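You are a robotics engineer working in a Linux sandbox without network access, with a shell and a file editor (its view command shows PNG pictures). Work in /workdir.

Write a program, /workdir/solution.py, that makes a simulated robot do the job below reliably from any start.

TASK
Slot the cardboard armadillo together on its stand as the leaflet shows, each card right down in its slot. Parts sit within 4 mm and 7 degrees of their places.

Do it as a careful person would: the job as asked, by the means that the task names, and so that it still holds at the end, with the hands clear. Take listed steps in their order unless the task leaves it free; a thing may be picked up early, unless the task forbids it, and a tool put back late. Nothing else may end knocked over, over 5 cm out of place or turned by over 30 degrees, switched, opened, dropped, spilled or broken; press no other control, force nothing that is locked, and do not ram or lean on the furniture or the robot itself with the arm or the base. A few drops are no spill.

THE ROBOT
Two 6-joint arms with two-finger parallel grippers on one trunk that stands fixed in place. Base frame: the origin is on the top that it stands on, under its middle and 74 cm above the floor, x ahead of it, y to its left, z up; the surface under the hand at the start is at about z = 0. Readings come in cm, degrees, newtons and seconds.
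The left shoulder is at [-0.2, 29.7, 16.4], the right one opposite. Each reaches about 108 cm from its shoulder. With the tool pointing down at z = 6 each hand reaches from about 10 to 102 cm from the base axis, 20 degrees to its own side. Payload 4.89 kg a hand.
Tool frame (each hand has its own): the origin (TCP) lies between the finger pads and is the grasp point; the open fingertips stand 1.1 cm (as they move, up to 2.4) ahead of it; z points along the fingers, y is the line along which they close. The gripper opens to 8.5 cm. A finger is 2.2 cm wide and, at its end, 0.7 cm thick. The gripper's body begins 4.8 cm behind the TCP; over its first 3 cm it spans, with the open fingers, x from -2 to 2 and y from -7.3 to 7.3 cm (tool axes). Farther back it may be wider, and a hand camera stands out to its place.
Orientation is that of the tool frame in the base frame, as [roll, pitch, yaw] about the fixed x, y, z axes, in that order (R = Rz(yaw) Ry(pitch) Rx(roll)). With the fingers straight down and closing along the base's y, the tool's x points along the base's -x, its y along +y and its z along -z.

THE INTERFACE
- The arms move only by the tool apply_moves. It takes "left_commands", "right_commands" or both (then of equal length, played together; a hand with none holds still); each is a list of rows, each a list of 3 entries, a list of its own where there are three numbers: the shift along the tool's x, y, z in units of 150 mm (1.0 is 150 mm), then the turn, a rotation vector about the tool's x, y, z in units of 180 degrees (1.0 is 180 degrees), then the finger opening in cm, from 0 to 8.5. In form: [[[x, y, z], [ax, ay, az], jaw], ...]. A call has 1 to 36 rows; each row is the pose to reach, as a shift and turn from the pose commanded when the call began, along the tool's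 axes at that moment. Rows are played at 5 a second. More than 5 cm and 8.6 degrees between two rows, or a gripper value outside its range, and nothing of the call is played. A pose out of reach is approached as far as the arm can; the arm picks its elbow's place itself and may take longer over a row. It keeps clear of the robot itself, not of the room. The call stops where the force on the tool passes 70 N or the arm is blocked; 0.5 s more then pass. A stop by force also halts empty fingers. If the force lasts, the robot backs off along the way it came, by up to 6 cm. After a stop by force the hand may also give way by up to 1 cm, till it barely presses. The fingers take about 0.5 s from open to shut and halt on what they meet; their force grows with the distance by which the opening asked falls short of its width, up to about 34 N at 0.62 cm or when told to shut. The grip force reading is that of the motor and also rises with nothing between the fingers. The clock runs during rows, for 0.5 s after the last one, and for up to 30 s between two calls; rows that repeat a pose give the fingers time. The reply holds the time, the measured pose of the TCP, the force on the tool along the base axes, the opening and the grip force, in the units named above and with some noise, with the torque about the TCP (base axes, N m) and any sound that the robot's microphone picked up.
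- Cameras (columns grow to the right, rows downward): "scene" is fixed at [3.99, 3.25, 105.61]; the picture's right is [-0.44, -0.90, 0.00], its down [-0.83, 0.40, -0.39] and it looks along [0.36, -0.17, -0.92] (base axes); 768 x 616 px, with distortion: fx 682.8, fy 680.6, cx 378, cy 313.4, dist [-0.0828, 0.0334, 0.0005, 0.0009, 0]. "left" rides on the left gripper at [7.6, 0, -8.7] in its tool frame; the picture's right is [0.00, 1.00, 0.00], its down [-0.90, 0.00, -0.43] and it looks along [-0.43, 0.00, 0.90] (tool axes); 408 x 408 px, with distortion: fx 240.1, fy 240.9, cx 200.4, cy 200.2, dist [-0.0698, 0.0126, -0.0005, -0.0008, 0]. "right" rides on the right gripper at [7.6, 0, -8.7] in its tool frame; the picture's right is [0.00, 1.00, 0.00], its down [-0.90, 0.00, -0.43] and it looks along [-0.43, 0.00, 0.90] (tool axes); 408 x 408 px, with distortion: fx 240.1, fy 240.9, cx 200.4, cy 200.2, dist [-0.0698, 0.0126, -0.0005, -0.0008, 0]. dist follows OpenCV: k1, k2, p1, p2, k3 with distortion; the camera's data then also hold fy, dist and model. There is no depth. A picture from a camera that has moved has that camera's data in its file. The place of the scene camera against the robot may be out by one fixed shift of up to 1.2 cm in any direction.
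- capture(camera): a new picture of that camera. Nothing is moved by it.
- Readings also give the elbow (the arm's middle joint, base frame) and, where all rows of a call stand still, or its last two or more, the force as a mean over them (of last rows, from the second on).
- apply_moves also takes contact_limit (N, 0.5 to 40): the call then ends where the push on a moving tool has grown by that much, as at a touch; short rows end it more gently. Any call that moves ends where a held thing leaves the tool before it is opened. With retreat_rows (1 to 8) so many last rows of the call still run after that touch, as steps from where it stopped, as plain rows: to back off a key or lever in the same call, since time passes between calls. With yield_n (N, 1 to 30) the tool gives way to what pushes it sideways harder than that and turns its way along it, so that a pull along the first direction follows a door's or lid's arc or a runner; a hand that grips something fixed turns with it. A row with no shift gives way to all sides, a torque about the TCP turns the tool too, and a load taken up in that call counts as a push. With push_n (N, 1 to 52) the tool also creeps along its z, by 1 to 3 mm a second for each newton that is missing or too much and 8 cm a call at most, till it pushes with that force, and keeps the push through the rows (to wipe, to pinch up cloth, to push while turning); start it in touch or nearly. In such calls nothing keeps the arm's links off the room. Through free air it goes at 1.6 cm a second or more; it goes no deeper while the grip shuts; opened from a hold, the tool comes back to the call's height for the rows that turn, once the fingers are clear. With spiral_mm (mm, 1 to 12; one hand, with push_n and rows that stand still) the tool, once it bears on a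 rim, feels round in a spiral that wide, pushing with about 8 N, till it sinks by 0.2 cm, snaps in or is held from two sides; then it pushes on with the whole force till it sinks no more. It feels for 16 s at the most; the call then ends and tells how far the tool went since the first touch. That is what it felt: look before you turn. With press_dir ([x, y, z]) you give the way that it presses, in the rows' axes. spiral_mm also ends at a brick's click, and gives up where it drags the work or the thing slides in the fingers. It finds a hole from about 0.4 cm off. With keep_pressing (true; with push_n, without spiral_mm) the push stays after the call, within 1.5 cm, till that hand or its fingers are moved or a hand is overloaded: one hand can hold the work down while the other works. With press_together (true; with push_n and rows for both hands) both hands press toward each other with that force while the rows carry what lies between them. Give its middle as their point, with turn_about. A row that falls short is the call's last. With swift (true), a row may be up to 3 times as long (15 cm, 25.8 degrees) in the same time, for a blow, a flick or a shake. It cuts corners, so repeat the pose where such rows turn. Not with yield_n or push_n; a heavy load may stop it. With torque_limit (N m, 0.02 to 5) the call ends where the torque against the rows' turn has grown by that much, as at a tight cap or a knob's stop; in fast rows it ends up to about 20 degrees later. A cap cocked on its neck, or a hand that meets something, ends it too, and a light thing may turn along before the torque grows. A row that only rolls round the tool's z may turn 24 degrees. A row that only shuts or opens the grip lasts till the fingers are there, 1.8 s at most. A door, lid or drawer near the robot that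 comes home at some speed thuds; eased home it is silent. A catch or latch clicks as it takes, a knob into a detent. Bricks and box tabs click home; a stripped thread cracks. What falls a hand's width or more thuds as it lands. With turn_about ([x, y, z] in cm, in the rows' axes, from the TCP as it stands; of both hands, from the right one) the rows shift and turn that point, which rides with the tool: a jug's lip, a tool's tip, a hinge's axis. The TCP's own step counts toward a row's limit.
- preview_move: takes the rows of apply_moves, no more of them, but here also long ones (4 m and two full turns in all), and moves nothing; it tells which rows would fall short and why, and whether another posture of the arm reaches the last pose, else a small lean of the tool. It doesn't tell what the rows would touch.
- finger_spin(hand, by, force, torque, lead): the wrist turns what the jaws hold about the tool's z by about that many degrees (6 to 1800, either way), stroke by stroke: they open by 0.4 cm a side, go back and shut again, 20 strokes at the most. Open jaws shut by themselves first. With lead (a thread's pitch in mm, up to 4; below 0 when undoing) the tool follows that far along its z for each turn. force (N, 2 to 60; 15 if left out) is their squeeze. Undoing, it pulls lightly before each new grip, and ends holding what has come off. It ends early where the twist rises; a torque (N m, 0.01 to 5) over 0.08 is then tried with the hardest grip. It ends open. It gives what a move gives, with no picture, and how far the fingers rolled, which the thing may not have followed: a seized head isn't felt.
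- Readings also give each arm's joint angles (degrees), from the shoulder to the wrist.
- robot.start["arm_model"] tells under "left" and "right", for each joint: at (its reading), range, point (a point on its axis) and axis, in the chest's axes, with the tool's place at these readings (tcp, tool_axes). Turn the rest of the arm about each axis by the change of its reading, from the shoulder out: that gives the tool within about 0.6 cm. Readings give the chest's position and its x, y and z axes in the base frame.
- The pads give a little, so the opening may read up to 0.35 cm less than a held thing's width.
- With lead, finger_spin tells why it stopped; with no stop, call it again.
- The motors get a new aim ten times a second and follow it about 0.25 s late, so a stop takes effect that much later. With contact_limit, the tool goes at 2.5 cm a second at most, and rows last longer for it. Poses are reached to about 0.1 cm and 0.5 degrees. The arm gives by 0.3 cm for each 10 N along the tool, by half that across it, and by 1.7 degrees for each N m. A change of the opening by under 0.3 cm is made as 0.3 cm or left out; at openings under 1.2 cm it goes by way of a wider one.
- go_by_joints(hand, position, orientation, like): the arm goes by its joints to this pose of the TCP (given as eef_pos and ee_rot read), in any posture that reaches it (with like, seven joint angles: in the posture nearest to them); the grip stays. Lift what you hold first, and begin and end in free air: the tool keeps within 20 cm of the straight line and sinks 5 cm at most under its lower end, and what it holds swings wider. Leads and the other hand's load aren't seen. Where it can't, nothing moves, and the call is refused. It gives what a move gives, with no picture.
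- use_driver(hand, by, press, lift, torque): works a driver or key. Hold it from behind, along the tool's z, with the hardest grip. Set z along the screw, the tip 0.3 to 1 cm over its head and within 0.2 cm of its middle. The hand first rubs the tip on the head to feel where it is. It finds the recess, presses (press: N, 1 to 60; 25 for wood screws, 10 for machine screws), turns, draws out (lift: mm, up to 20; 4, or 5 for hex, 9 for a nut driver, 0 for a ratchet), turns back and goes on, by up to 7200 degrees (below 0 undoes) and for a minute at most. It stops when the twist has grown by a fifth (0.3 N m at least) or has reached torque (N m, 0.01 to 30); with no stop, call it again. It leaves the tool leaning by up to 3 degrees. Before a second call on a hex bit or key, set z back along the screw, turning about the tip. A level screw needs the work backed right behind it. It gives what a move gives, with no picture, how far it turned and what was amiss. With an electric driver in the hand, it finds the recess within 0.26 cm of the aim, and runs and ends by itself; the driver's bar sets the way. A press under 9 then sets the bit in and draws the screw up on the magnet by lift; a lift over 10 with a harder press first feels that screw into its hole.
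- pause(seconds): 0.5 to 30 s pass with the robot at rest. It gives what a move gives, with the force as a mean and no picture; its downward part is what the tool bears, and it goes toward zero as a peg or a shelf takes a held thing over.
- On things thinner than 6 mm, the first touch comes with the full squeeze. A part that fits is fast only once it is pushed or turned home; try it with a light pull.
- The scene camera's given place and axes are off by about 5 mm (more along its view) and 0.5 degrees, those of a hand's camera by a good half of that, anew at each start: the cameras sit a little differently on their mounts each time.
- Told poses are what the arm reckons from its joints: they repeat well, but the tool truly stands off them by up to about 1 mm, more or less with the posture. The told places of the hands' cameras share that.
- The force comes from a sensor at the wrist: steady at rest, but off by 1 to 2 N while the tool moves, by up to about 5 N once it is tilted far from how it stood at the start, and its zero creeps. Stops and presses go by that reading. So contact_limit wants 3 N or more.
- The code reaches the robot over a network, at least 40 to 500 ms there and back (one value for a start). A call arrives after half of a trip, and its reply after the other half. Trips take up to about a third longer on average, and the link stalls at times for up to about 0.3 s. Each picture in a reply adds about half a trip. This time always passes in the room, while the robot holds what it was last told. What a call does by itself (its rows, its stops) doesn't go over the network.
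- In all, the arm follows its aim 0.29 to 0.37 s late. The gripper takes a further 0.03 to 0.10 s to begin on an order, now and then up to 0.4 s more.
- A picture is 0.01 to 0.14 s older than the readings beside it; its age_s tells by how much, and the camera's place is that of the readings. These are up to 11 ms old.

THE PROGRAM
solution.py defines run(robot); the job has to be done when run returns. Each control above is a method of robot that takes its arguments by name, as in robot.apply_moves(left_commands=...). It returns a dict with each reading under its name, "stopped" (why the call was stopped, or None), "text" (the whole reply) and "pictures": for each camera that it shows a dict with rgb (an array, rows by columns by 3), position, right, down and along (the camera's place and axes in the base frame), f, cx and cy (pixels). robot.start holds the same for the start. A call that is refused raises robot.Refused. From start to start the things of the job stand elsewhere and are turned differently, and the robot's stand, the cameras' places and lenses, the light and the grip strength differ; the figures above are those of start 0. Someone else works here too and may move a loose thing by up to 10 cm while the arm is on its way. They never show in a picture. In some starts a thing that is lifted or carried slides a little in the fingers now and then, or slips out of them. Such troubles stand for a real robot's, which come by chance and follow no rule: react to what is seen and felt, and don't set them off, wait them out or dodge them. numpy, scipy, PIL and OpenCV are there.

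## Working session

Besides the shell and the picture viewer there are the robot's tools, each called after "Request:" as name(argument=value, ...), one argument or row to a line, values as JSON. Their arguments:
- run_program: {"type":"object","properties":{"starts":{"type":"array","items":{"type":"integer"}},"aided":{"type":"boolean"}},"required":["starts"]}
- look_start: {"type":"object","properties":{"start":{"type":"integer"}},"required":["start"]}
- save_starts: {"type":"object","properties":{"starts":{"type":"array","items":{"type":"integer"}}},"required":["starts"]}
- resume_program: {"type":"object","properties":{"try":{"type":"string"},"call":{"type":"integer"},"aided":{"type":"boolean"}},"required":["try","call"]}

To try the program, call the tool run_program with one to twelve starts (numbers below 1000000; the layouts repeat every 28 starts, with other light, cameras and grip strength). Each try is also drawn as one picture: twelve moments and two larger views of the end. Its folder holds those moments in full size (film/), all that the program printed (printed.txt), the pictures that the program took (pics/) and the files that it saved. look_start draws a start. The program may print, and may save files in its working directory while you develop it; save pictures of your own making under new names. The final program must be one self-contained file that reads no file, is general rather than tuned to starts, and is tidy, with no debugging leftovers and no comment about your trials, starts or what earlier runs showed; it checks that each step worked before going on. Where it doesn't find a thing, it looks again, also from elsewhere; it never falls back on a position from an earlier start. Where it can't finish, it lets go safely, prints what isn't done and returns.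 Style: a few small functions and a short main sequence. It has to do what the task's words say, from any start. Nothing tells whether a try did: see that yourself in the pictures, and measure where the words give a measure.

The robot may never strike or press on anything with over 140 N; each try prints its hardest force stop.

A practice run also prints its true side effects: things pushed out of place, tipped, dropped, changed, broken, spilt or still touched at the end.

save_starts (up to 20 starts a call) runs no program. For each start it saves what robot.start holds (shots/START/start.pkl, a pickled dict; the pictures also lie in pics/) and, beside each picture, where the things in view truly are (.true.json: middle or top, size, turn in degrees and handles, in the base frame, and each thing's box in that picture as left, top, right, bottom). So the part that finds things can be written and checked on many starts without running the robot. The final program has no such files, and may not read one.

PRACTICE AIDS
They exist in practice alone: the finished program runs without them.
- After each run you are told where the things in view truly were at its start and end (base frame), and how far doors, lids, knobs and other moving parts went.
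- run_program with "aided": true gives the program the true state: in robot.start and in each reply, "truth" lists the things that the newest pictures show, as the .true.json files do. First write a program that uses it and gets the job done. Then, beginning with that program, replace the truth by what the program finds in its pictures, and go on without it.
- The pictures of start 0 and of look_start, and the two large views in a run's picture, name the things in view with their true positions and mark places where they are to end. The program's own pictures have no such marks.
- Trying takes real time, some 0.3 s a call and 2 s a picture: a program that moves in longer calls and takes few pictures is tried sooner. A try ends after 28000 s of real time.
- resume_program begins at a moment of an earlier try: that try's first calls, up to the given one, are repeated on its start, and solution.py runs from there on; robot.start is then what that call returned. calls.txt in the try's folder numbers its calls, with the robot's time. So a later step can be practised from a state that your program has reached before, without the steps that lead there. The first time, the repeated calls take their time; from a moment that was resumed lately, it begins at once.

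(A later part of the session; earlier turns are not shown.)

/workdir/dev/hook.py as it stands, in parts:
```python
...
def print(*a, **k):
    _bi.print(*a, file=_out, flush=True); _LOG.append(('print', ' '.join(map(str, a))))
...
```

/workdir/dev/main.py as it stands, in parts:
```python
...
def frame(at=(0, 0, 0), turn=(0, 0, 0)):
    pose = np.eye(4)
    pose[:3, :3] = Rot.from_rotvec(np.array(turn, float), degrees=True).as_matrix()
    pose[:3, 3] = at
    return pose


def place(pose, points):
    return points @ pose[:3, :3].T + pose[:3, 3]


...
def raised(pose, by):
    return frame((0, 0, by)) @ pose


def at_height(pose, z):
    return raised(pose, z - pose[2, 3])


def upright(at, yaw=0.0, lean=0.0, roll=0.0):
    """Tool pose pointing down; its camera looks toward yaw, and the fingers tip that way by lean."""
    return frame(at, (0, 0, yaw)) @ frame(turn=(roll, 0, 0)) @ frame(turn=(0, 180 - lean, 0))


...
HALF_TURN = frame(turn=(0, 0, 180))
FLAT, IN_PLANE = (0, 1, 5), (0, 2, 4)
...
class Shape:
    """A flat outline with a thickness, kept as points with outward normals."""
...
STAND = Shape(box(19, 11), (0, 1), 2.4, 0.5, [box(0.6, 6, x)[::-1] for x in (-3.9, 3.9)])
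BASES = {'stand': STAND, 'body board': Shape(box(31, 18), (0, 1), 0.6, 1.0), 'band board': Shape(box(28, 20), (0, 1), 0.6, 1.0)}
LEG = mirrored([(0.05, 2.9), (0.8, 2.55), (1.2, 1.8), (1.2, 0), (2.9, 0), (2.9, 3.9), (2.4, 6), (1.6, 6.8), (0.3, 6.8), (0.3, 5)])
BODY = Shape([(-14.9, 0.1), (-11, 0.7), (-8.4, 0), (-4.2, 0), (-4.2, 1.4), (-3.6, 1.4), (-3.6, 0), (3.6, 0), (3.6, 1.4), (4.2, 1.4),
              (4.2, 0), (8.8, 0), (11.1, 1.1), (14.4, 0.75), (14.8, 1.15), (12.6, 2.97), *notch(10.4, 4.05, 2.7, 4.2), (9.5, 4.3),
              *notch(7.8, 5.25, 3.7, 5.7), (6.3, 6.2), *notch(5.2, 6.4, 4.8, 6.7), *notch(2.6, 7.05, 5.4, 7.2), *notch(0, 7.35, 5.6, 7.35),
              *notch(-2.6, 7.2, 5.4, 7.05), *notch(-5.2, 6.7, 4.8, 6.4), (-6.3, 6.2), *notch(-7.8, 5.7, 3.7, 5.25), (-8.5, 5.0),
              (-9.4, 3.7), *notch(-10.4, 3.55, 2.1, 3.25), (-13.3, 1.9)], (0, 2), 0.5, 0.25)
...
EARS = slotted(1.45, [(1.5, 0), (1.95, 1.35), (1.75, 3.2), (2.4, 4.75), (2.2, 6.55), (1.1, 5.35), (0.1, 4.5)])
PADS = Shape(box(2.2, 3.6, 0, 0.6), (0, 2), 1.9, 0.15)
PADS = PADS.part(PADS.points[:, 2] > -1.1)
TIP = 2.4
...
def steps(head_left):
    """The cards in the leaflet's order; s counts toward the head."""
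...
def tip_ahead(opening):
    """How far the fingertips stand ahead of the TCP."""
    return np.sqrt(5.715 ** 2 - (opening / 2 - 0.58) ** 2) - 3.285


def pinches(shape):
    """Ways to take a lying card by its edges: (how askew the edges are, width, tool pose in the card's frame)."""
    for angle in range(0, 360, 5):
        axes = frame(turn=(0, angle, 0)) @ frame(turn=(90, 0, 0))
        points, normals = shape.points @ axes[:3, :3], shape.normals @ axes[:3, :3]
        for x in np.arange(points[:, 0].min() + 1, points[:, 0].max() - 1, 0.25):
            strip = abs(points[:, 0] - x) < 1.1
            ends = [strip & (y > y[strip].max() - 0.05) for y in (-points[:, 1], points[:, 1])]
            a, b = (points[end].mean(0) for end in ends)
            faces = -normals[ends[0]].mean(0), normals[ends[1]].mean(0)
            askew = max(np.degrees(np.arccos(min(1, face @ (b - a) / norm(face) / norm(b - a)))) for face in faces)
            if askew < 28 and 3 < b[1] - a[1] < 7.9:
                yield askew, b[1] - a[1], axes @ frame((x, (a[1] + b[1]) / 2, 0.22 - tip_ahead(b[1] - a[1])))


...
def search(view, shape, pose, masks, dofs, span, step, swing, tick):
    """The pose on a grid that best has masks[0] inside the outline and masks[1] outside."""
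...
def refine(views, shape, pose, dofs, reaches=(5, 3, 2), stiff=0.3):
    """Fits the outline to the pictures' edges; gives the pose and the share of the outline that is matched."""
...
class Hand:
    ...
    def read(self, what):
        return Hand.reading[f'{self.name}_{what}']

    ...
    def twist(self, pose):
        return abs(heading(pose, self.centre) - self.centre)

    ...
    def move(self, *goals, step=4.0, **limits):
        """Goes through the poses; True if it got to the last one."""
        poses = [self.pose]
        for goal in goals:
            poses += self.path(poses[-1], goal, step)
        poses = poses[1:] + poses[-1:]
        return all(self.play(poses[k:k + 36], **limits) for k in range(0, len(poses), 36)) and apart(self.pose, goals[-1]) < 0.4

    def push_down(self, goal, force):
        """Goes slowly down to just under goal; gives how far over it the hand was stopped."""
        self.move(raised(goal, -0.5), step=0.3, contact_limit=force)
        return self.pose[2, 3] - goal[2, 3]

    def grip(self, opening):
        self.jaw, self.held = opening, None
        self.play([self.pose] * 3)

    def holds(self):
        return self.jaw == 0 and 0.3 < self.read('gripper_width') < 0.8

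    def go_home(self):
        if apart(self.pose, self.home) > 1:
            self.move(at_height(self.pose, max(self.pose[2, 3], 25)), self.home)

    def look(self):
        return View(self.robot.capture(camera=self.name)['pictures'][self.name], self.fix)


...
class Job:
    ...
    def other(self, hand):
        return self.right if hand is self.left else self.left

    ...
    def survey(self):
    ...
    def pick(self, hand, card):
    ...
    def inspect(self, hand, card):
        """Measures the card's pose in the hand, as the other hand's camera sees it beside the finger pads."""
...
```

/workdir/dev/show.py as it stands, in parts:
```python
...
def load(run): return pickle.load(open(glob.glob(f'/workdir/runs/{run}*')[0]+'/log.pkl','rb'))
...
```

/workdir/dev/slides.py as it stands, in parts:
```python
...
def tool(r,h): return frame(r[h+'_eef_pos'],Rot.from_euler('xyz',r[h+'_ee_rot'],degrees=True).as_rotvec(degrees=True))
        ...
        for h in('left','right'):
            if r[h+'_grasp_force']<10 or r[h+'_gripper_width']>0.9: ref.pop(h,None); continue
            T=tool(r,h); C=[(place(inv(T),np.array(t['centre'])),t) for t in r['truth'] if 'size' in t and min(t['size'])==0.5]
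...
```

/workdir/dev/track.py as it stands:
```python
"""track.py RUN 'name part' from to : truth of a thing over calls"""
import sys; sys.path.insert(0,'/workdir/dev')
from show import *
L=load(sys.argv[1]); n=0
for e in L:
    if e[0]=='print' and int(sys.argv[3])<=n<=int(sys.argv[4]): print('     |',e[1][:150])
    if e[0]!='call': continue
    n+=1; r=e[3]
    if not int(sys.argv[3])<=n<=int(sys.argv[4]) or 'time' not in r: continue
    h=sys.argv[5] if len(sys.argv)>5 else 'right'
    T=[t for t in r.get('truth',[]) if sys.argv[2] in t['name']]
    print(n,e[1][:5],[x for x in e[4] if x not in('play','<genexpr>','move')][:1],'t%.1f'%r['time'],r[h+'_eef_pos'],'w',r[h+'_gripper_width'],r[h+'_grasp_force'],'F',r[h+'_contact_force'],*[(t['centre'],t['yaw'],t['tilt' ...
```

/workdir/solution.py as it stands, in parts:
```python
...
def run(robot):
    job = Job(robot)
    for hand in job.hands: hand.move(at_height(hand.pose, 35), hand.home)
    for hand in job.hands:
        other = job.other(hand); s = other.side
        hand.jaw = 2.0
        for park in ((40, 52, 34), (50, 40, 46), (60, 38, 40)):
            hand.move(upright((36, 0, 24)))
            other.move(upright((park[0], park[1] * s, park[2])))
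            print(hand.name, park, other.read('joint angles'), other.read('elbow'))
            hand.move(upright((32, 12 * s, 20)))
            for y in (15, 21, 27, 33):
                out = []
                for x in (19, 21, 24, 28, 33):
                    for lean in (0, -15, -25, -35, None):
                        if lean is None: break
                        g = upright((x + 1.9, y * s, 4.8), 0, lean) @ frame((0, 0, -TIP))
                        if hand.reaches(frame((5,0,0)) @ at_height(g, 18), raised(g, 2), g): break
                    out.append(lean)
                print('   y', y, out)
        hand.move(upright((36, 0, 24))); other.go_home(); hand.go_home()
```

View /workdir/view/a.png

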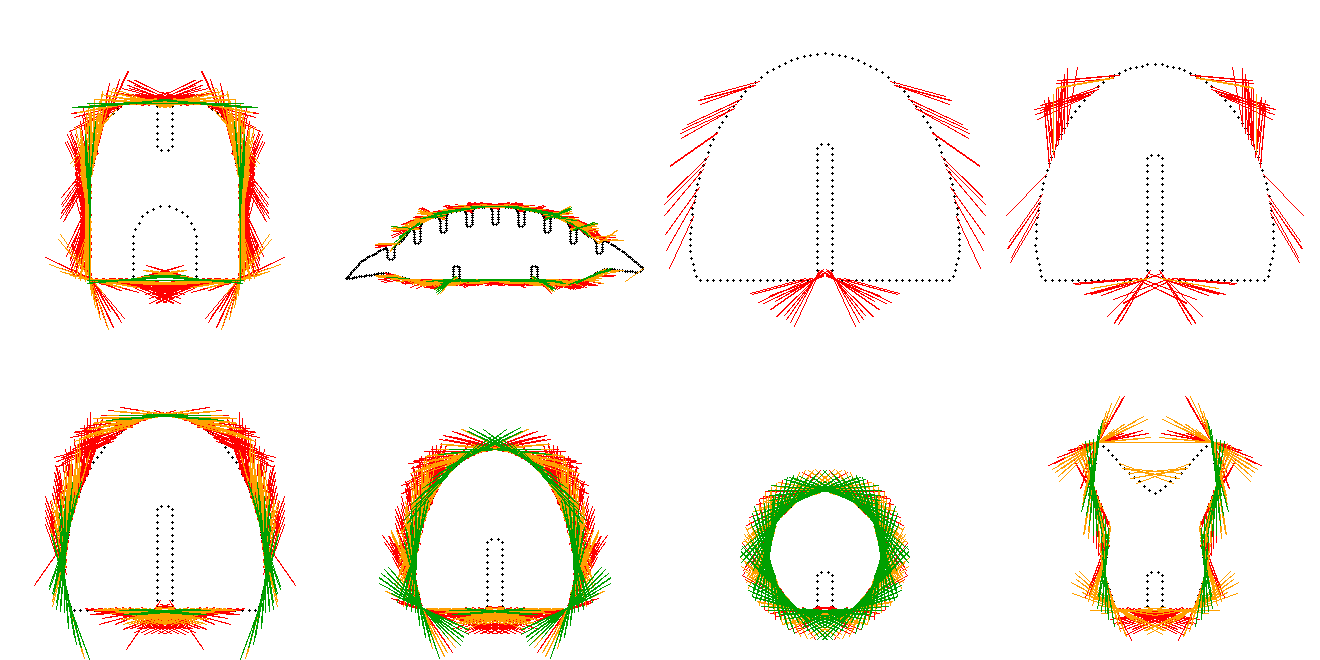

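```bash
cd /workdir; python3 - <<'E'
s=open('/workdir/dev/main.py').read()
s=s.replace('''def pinches(shape):''','''def room(points, tool, opening):
    """How far the points stay from the fingers, knuckles and camera of a hand that comes along its z to the pose tool."""
    x, y, z = place(inv(tool), points).T
    back, out = tip_ahead(opening) - z, abs(y) - opening / 2
    parts = [(abs(x) - 1.1, -out, out - 0.7, -back), (abs(x) - 1.1, -out, out - 1.35, 0.65 - back),
             (abs(x) - 2, out - 3.1, 4.2 - back), (abs(x - 3) - 7.5, abs(y) - 4.5, 8.3 - back)]
    return min(np.max(part, 0).min() for part in parts)


def bite(card, lean=0):
    """The tool's pose in the frame of a card that it holds by the faces."""
    return upright((card.bite[0], 0, card.bite[1]), 0, lean) @ frame((0, 0, -TIP))


def pinches(shape):''')
s=s.replace('''PADS = Shape(''','''GRIPPER = np.array([(x * (1.1 if z > -1.8 else 2), y * (2.4 if z > -1.8 else 4.4), z)
                    for x in np.linspace(-1, 1, 5) for y in np.linspace(-1, 1, 7) for z in np.arange(2.4, -10, -0.7)])
PADS = Shape(''')
open('/workdir/dev/main.py','w').write(s)
E
cat > dev/t_pinch.py <<'E'

def tr(job, card):
    c = [t for t in Hand.reading.get('truth', []) if 'size' in t and min(t['size']) == 0.5 and abs(t['centre'][1] - job.spot[1]) < 14 and abs(t['centre'][0] - job.spot[0]) < 14]
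    return [(t['name'], t['centre'], t['yaw'], t['tilt']) for t in c]

def run(robot):
    job = Job(robot); job.survey()
    job.spot = np.array([25., 1., 0.])
    S = steps(True)
    for k in (3, 4, 7, 9, 10, 11, 0, 2):
        card = S[k]; hand = job.right if card.board == 'band board' else job.left; giver = job.other(hand)
        try:
            job.pick(hand, card)
            rest = job.places[card.board] @ frame((*card.holder, 0.3))
            hand.move(upright((*job.spot[:2], 12), 90 if k == 2 else 0, 0, 25))
            hand.grip(2.0); hand.go_home()
            giver.jaw = 8.5; views = []
            for yaw in (0, -90, 90):
                giver.move(upright((*job.spot[:2], 20), giver.centre + yaw)); views.append(giver.look())
            print('truth', tr(job, card))
            fits = []
            for flip in (90, -90):
                pose = frame((*job.spot[:2], 0.25), (flip, 0, 0)) @ frame(-card.shape.points.mean(0))
                m = 1 - views[0].ground, views[0].ground
                pose = search(views[0], card.shape, pose, m, IN_PLANE, 12, 0.5, 180, 10)[1]
                pose = search(views[0], card.shape, pose, m, IN_PLANE, 0.75, 0.15, 180, 4)[1]
                fits.append(refine(views, card.shape, pose, range(6)))
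            pose, share = max(fits, key=lambda f: f[1])
            if card.shape is not BODY and pose[2, 1] * hand.side > 0: pose = pose @ HALF_TURN
            print('fallen', place(pose, card.shape.points.mean(0)).round(2), pose[:3, 1].round(3), round(share, 2))
            taker = bite(card) if pose[2, 1] * hand.side < 0 else HALF_TURN @ bite(card)
            opts = []
            for askew, w, g in pinches(card.shape):
                if (pose @ g)[2, 2] > 0: g = frame((0, 0, 0)) @ np.diag([1, -1, 1, 1.]) @ g @ np.diag([-1, 1, 1, 1.])
                r = room(place(taker, GRIPPER), g, w)
                if r > 0.25 and giver.twist(pose @ g) < 125: opts.append((askew + 3 * max(0, 1.5 - r) + 0.5 * abs(place(inv(g), card.shape.points.mean(0))[0]), askew, w, g, r))
            opts.sort(key=lambda o: o[0]); print('options', len(opts))
            _, askew, w, g, r = opts[0]; print('pinch', askew, w, r, g[:3, 3].round(2), g[:3, 1].round(2))
            giver.jaw = min(8.5, w + 0.9); G = pose @ g
            giver.move(G @ frame((0, 0, -8)), G @ frame((0, 0, -1.5)))
            print('down', giver.move(G, contact_limit=8), giver.read('contact_force'))
            giver.grip(w - 0.4)
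            print('width', giver.read('gripper_width'), giver.read('grasp_force'), giver.read('contact_force'), tr(job, card))
            giver.move(raised(G, 3), step=1.0); giver.move(raised(G, 18))
            print('width', giver.read('gripper_width'), giver.read('grasp_force'))
            T = upright((job.spot[0] + 8, job.spot[1] + 4 * hand.side, 24), -20 * hand.side, 0, -45 * hand.side)
            C = T @ inv(taker)
            print('giver there', giver.move(C @ g), giver.read('gripper_width'), giver.read('joint angles'))
            v = giver.look(); p2, sh = refine([v], card.shape, giver.pose @ inv(g), IN_PLANE); print('own view', sh, (inv(giver.pose @ inv(g)) @ p2)[:3, 3].round(2))
            hand.jaw = 2.0
            print('pre', hand.move(T @ frame((0, 0, -12)), T @ frame((0, 0, -5))))
            print('in', hand.move(T, contact_limit=6), (inv(T) @ hand.pose)[:3, 3].round(2))
            hand.grip(0); print('taker', hand.read('gripper_width'), hand.read('contact_force'), giver.read('contact_force'))
            giver.grip(min(8.5, w + 0.9))
            giver.move(giver.pose @ frame((0, 0, -8))); giver.go_home()
            hand.held = inv(bite(card))
            job.inspect(hand, card)
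            goal = rest @ inv(hand.held)
            hand.move(at_height(goal, 22), raised(goal, 2.5)); print('back', hand.push_down(goal, 8))
            hand.grip(2.0); hand.go_home()
        except (Setback, IndexError) as e:
            print('SETBACK', repr(e))
            for h in job.hands: h.grip(8.5 if h is giver else 2.0); h.go_home()
            job.spot = job.spot + (0, 0, 0)
E
cat dev/main.py dev/t_pinch.py dev/hook.py > solution.py
```

```text
(no output)
```

Request:
run_program(
  starts=[5],
  aided=true,
)

```text
start 5: the program ran to its end; ended at 632 s after 276 calls; force stops 1, the hardest at 70 N; side effects: none; picture: runs/020_start5/film.png
truly, at the start (base frame, cm): slotted stand middle [41.9, -0.7, 1.2], turned -33.0 degrees; leg card middle [43.9, 29.7, 4.0], turned -89.0 degrees; leg card middle [44.0, 24.2, 4.0], turned -89.0 degrees; small gold band middle [47.4, -19.1, 3.7], turned -96.0 degrees; small silver band middle [33.0, -22.5, 4.4], turned -96.0 degrees; large gold band middle [46.5, -28.6, 4.8], turned -96.0 degrees; large silver band middle [32.5, -27.3, 5.0], turned -96.0 degrees; large gold band middle [32.1, -32.0, 4.8], turned -96.0 degrees; small silver band middle [33.5, -17.7, 4.4], turned -96.0 degrees; small gold band middle [46.9, -23.8, 3.7], turned -96.0 degrees; ear card middle [31.9, 29.5, 3.9], turned -89.0 degrees; black tail ring middle [32.0, 24.0, 2.9], turned -89.0 degrees; long body card middle [37.7, 35.6, 4.3], turned -179.0 degrees; armadillo leaflet middle [66.0, 3.8, 13.3], turned -89.0 degrees; body board middle [37.9, 29.6, 1.0], turned -89.0 degrees; band board middle [39.7, -25.5, 1.0], turned -96.0 degrees
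truly, at the end (base frame, cm): slotted stand middle [42.5, -0.8, 1.2], turned -33.0 degrees; leg card middle [43.9, 29.7, 4.0], turned -89.0 degrees; leg card middle [19.5, 1.9, 1.0], turned -33.0 degrees; small gold band middle [47.4, -19.1, 3.7], turned -95.0 degrees; small silver band middle [28.2, 1.0, 0.8], turned -6.0 degrees; large gold band middle [27.3, -0.3, 0.3], turned 1.0 degrees; large silver band middle [32.7, -27.4, 5.0], turned -95.0 degrees; large gold band middle [32.1, -32.1, 4.8], turned -95.0 degrees; small silver band middle [33.4, -17.8, 4.4], turned -95.0 degrees; small gold band middle [27.9, -0.1, 1.3], turned 5.0 degrees; ear card middle [21.5, 1.2, 1.0], turned -33.0 degrees; black tail ring middle [23.0, -2.1, 1.0], turned -60.0 degrees; long body card middle [17.8, 3.2, 1.1], turned -124.0 degrees; red painting t-shirt middle [36.9, 63.7, 3.2], its own corners (two of the hem, then the upper outer ends) [[36.4, 71.6, 0.1], [37.4, 64.4, 0.1], [27.1, 58.8, 0.1], [44.6, 69.2, 0.1]], the middle of its top edge [34.7, 55.4, 0.5], 21% lying open; yellow duster middle [29.2, -57.8, 1.5], its own corners [[38.6, -64.1, 0.1], [35.9, -49.0, 2.0], [19.4, -53.0, 0.1], [26.9, -68.4, 0.1]], 30% lying open; body board middle [37.9, 29.6, 1.0], turned -89.0 degrees
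```

```bash
cd /workdir; grep -v locate runs/020_start5/out.txt | cut -c1-220 | head -70
```

```text
cal [-0.26  0.22  0.15  0.01  0.19 -0.44  0.23 -0.2   0.52 -0.18] [0.78 0.78 0.78 0.78 0.99 0.78 0.99]
cal [ 0.06  0.03  0.47 -0.3   0.48  0.23 -0.16  0.5   0.03  0.05] [0.87 0.78 1.   0.99 1.   0.76 1.  ]
large silver band right lean 0
truth [('large silver band', [24.1, -0.7, 0.3], -78.0, 90)]
fallen [24.06  0.22  0.35] [-0.002 -0.001  1.   ] 0.99
options 26
pinch 20.999378925903137 7.820440739474552 1.5799999999999983 [-2.42  1.14  3.44] [ 0.34  0.   -0.94]
down True [0.1, -0.5, -0.4]
width 7.88 18.5 [0.1, -0.1, 0.6] [('large silver band', [24.1, -0.7, 0.3], -99.0, 90)]
width 7.88 18.9
giver there True 7.88 [35.1, -12.9, 0.0, 141.9, 168.5, 66.4, 43.6]
own view 0.7455621301775148 [-0.03 -0.   -0.03]
pre True
in True [-0.01  0.   -0.01]
taker 0.5 [-2.2, -1.7, -0.9] [-1.1, 1.0, 0.1]
  held share 0.94 [-0.08 -0.09] 0.7
back 1.4736071143916085
first large gold band right lean 0
truth [('large gold band', [24.6, -0.9, 0.3], -16.0, 90)]
fallen [24.65 -0.1   0.38] [-0.003 -0.007  1.   ] 0.99
options 33
pinch 18.391010110635197 7.8335835701743175 1.0285142228034396 [-2.04  1.13  3.72] [ 0.17  0.   -0.98]
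down True [0.5, -0.1, 0.4]
   STOP stopped in row 1 (left hand): the force on the tool passed its limit at 70 N (the readings are from after the stop); the commanded pose is now the measured one
SETBACK Setback('stopped in row 1 (left hand): the force on the tool passed its limit at 70 N (the readings are from after the stop); the commanded pose is now the measured one')
second small silver band right lean 0
truth [('small silver band', [24.8, 0.6, 0.8], -77.0, 90), ('large gold band', [24.7, -0.6, 0.3], -59.0, 90)]
fallen [25.45  0.4   0.72] [ 0.101 -0.038  0.994] 0.39
options 283
pinch 0.12433280354382278 7.74294144988537 1.58 [0.   1.17 1.5 ] [-1.  0. -0.]
down True [1.1, -0.5, 0.0]
width 7.42 2.7 [1.2, -0.8, 3.0] [('small silver band', [24.9, 0.5, 0.8], -85.0, 90), ('large gold band', [24.7, -0.6, 0.3], -85.0, 90)]
width 7.31 0.0
giver there True 7.31 [29.3, -13.3, 0.0, 143.8, 167.6, 62.5, 148.8]
own view 0.22627737226277372 [ 0.03 -0.    0.13]
pre True
in True [ 0.02 -0.03  0.04]
taker 0.0 [-2.5, -1.7, -1.0] [-0.1, -0.8, -0.7]
SETBACK Setback('it slipped out of the fingers')
second small gold band right lean 0
truth [('small silver band', [24.8, 0.5, 0.8], -85.0, 90), ('large gold band', [24.5, -0.5, 0.3], -54.0, 90), ('small gold band', [24.4, -0.6, 1.3], -89.0, 90)]
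fallen [26.29  1.11 -0.24] [-0.476 -0.123  0.871] 0.39
options 218
pinch 0.7449362889383901 6.155132154308909 1.443159217855741 [-0.05  1.64  0.93] [ 1.    0.   -0.09]
down False [-0.6, -0.5, 3.6]
width 6.26 8.1 [-3.7, 0.8, 11.2] [('small silver band', [27.5, 0.0, 0.8], 59.0, 90), ('large gold band', [27.0, -1.0, 0.2], 59.0, 90), ('small gold band', [27.2, -1.1, 1.3], 60.0, 90)]
   STOP stopped in row 3 (left hand): the held thing left the tool; the commanded pose is now the measured one
   NOTE run stopped in row 3 (left hand): the held thing left the tool; the commanded pose is now the measured one
SETBACK Setback('stopped in row 3 (left hand): the held thing left the tool; the commanded pose is now the measured one')
tail ring left lean 0
truth [('small silver band', [27.5, 0.3, 0.8], -87.0, 90), ('large gold band', [26.9, -0.7, 0.3], -56.0, 90), ('small gold band', [27.4, -0.9, 1.3], -24.0, 90), ('black tail ring', [22.9, -2.2, 1.1], 18.0, 112)]
fallen [23.13 -1.99  0.92] [ 0.121  0.088 -0.989] 0.52
options 71
pinch 2.04125136874979 4.240167208266508 0.7050175650047206 [-0.29 -2.    1.07] [ 0.97 -0.   -0.26]
down True [-1.3, -1.4, 5.4]
   STOP stopped in row 3 (right hand): the held thing left the tool; the commanded pose is now the measured one
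   NOTE grip stopped in row 3 (right hand): the held thing left the tool; the commanded pose is now the measured one
SETBACK Setback('stopped in row 3 (right hand): the held thing left the tool; the commanded pose is now the measured one')
ear card left lean 0
truth [('small silver band', [27.3, 0.5, 0.8], 174.0, 90), ('large gold band', [26.8, -0.6, 0.3], 172.0, 90), ('small gold band', [27.3, -0.7, 1.3], 174.0, 90), ('ear card', [21.8, 0.3, 1.2], -19.0, 87), ('black tail rin
fallen [21.89 -0.08  0.5 ] [ 0.06  -0.014 -0.998] 0.4
options 28
pinch 2.7636530123082257 3.8318517786862345 0.7983749944434435 [-0.13 -2.05  0.79] [-0.98 -0.    0.17]
down False [0.2, -0.6, -0.5]
width 3.46 1.1 [0.5, -0.7, 0.9] [('small silver band', [27.4, 0.6, 1.0], 25.0, 91), ('large gold band', [26.7, -0.5, 0.4], 24.0, 91), ('small gold band', [27.6, -0.4, 1.5], 25.0, 91), ('ear card', [21.4, 0.8, 1.5], 33.0,
width 3.46 0.1
giver there True 3.46 [33.1, -11.4, 0.0, 139.9, 166.9, 65.2, -18.2]
own view 0.2815533980582524 [ 0.23 -0.    0.03]
pre True
in True [ 0.    0.04 -0.05]
```

```bash
cd /workdir; python3 dev/track.py 020 'large gold' 88 100 left | cut -c1-260; python3 - <<'E'
import pickle
L=pickle.load(open('/workdir/runs/020_start5/log.pkl','rb'))
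for e in L:
    if e[0]=='call' and e[3].get('stopped') and '70 N' in e[3]['stopped']: print(e[2]); print(e[3]['text'][:420]); print(e[3]['text'][-300:])
E
```

```text
88 apply ['pick'] t180.5 [40.15, 52.0, 34.07] w 8.53 0.1 F [0.7, -0.6, -0.3] ([46.5, -28.8, 16.1], -95.0, 1) ([32.1, -32.1, 4.8], -95.0, 0) 
89 apply ['run'] t183.6 [40.15, 52.0, 34.07] w 8.53 0.1 F [0.6, -0.6, -0.3] ([23.0, 2.3, 9.4], -90.0, 25) ([32.1, -32.1, 4.8], -95.0, 0) 
90 apply ['grip'] t185.2 [40.15, 52.0, 34.07] w 8.53 0.0 F [0.4, -0.6, -0.4] ([24.6, -0.9, 0.3], -16.0, 90) ([32.1, -32.1, 4.8], -95.0, 0) 
91 apply ['go_home'] t189.8 [40.16, 51.99, 34.07] w 8.53 0.0 F [0.5, -0.5, -0.4] ([24.6, -0.9, 0.3], -16.0, 90) ([32.1, -32.1, 4.8], -95.0, 0) 
92 apply ['run'] t193.7 [24.88, 1.03, 19.98] w 8.53 0.0 F [0.5, 0.2, -0.4] ([24.6, -0.9, 0.3], -16.0, 90) ([32.1, -32.1, 4.8], -95.0, 0) 
94 apply ['run'] t197.4 [25.02, 0.97, 19.97] w 8.53 0.2 F [0.4, 0.0, -0.2] ([24.6, -0.9, 0.3], -16.0, 90) ([32.1, -32.1, 4.8], -95.0, 0) 
96 apply ['run'] t203.4 [25.0, 0.99, 20.01] w 8.53 0.0 F [0.7, -0.2, -0.5] ([24.6, -0.9, 0.3], -16.0, 90) ([32.1, -32.1, 4.8], -95.0, 0) 
     | truth [('large gold band', [24.6, -0.9, 0.3], -16.0, 90)]
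     | fallen [24.65 -0.1   0.38] [-0.003 -0.007  1.   ] 0.99
     | options 33
     | pinch 18.391010110635197 7.8335835701743175 1.0285142228034396 [-2.04  1.13  3.72] [ 0.17  0.   -0.98]
98 apply ['run'] t209.6 [22.7, -0.59, 3.03] w 8.53 0.0 F [0.7, -0.3, 0.0] ([24.6, -0.9, 0.3], -16.0, 90) ([32.1, -32.1, 4.8], -95.0, 0) 
99 apply ['run'] t211.3 [22.67, -0.64, 1.56] w 8.53 0.0 F [0.5, -0.1, 0.4] ([24.6, -0.9, 0.3], -16.0, 90) ([32.1, -32.1, 4.8], -95.0, 0) 
     | down True [0.5, -0.1, 0.4]
100 apply ['grip'] t212.3 [22.64, -0.67, 1.68] w 7.96 2.1 F [-0.1, -0.1, 4.0] ([24.7, -0.7, 0.3], -83.0, 90) ([32.1, -32.1, 4.8], -95.0, 0) STOP
     |    STOP stopped in row 1 (left hand): the force on the tool passed its limit at 70 N (the readings are from after the stop); the commanded pose is now
     | SETBACK Setback('stopped in row 1 (left hand): the force on the tool passed its limit at 70 N (the readings are from after the stop); the commanded po
{'left_commands': [[[0.0, -2.960594732333751e-17, 0.0], [8.509692898347209e-20, 2.2014516380606e-20, 1.5181325225029069e-18], np.float64(7.433583570174317)], [[0.0, -2.960594732333751e-17, 0.0], [8.509692898347209e-20, 2.2014516380606e-20, 1.5181325225029069e-18], np.float64(7.433583570174317)], [[0.0, -2.960594732333751e-17, 0.0], [8.509692898347209e-20, 2.2014516380606e-20, 1.5181325225029069e-18], np.float64(7.433583570174317)]]}
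time: 212.3
left_eef_pos: [22.64, -0.67, 1.68]
left_ee_rot: [178.9, 0.5, 173.3]
left_contact_force: [-0.1, -0.1, 4.0]
left_mean force: [-0.17, 0.15, 3.17]
left_torque: [0.25, 0.01, 0.02]
left_gripper_width: 7.96
left_grasp_force: 2.1
left_joint angles: [52.2, 14.8, 0.0, 128.8, 143.2, 91.1, 45.6]
left_elbow: [12.09, 33.0, 57.49]
right_eef_pos: [40.17, -52.0, 33.92]
right_ee_rot: [180.0, 0.0, -179.9]
right_contact_forc
0.0]
chest position: [0.0, 0.01, 16.39]
chest axes: [[1.0, 0.0, 0.0], [0.0, 1.0, 0.0], [0.0, 0.0, 1.0]]
stops so far: 1, the hardest at 70 N
stopped in row 1 (left hand): the force on the tool passed its limit at 70 N (the readings are from after the stop); the commanded pose is now the measured one
```

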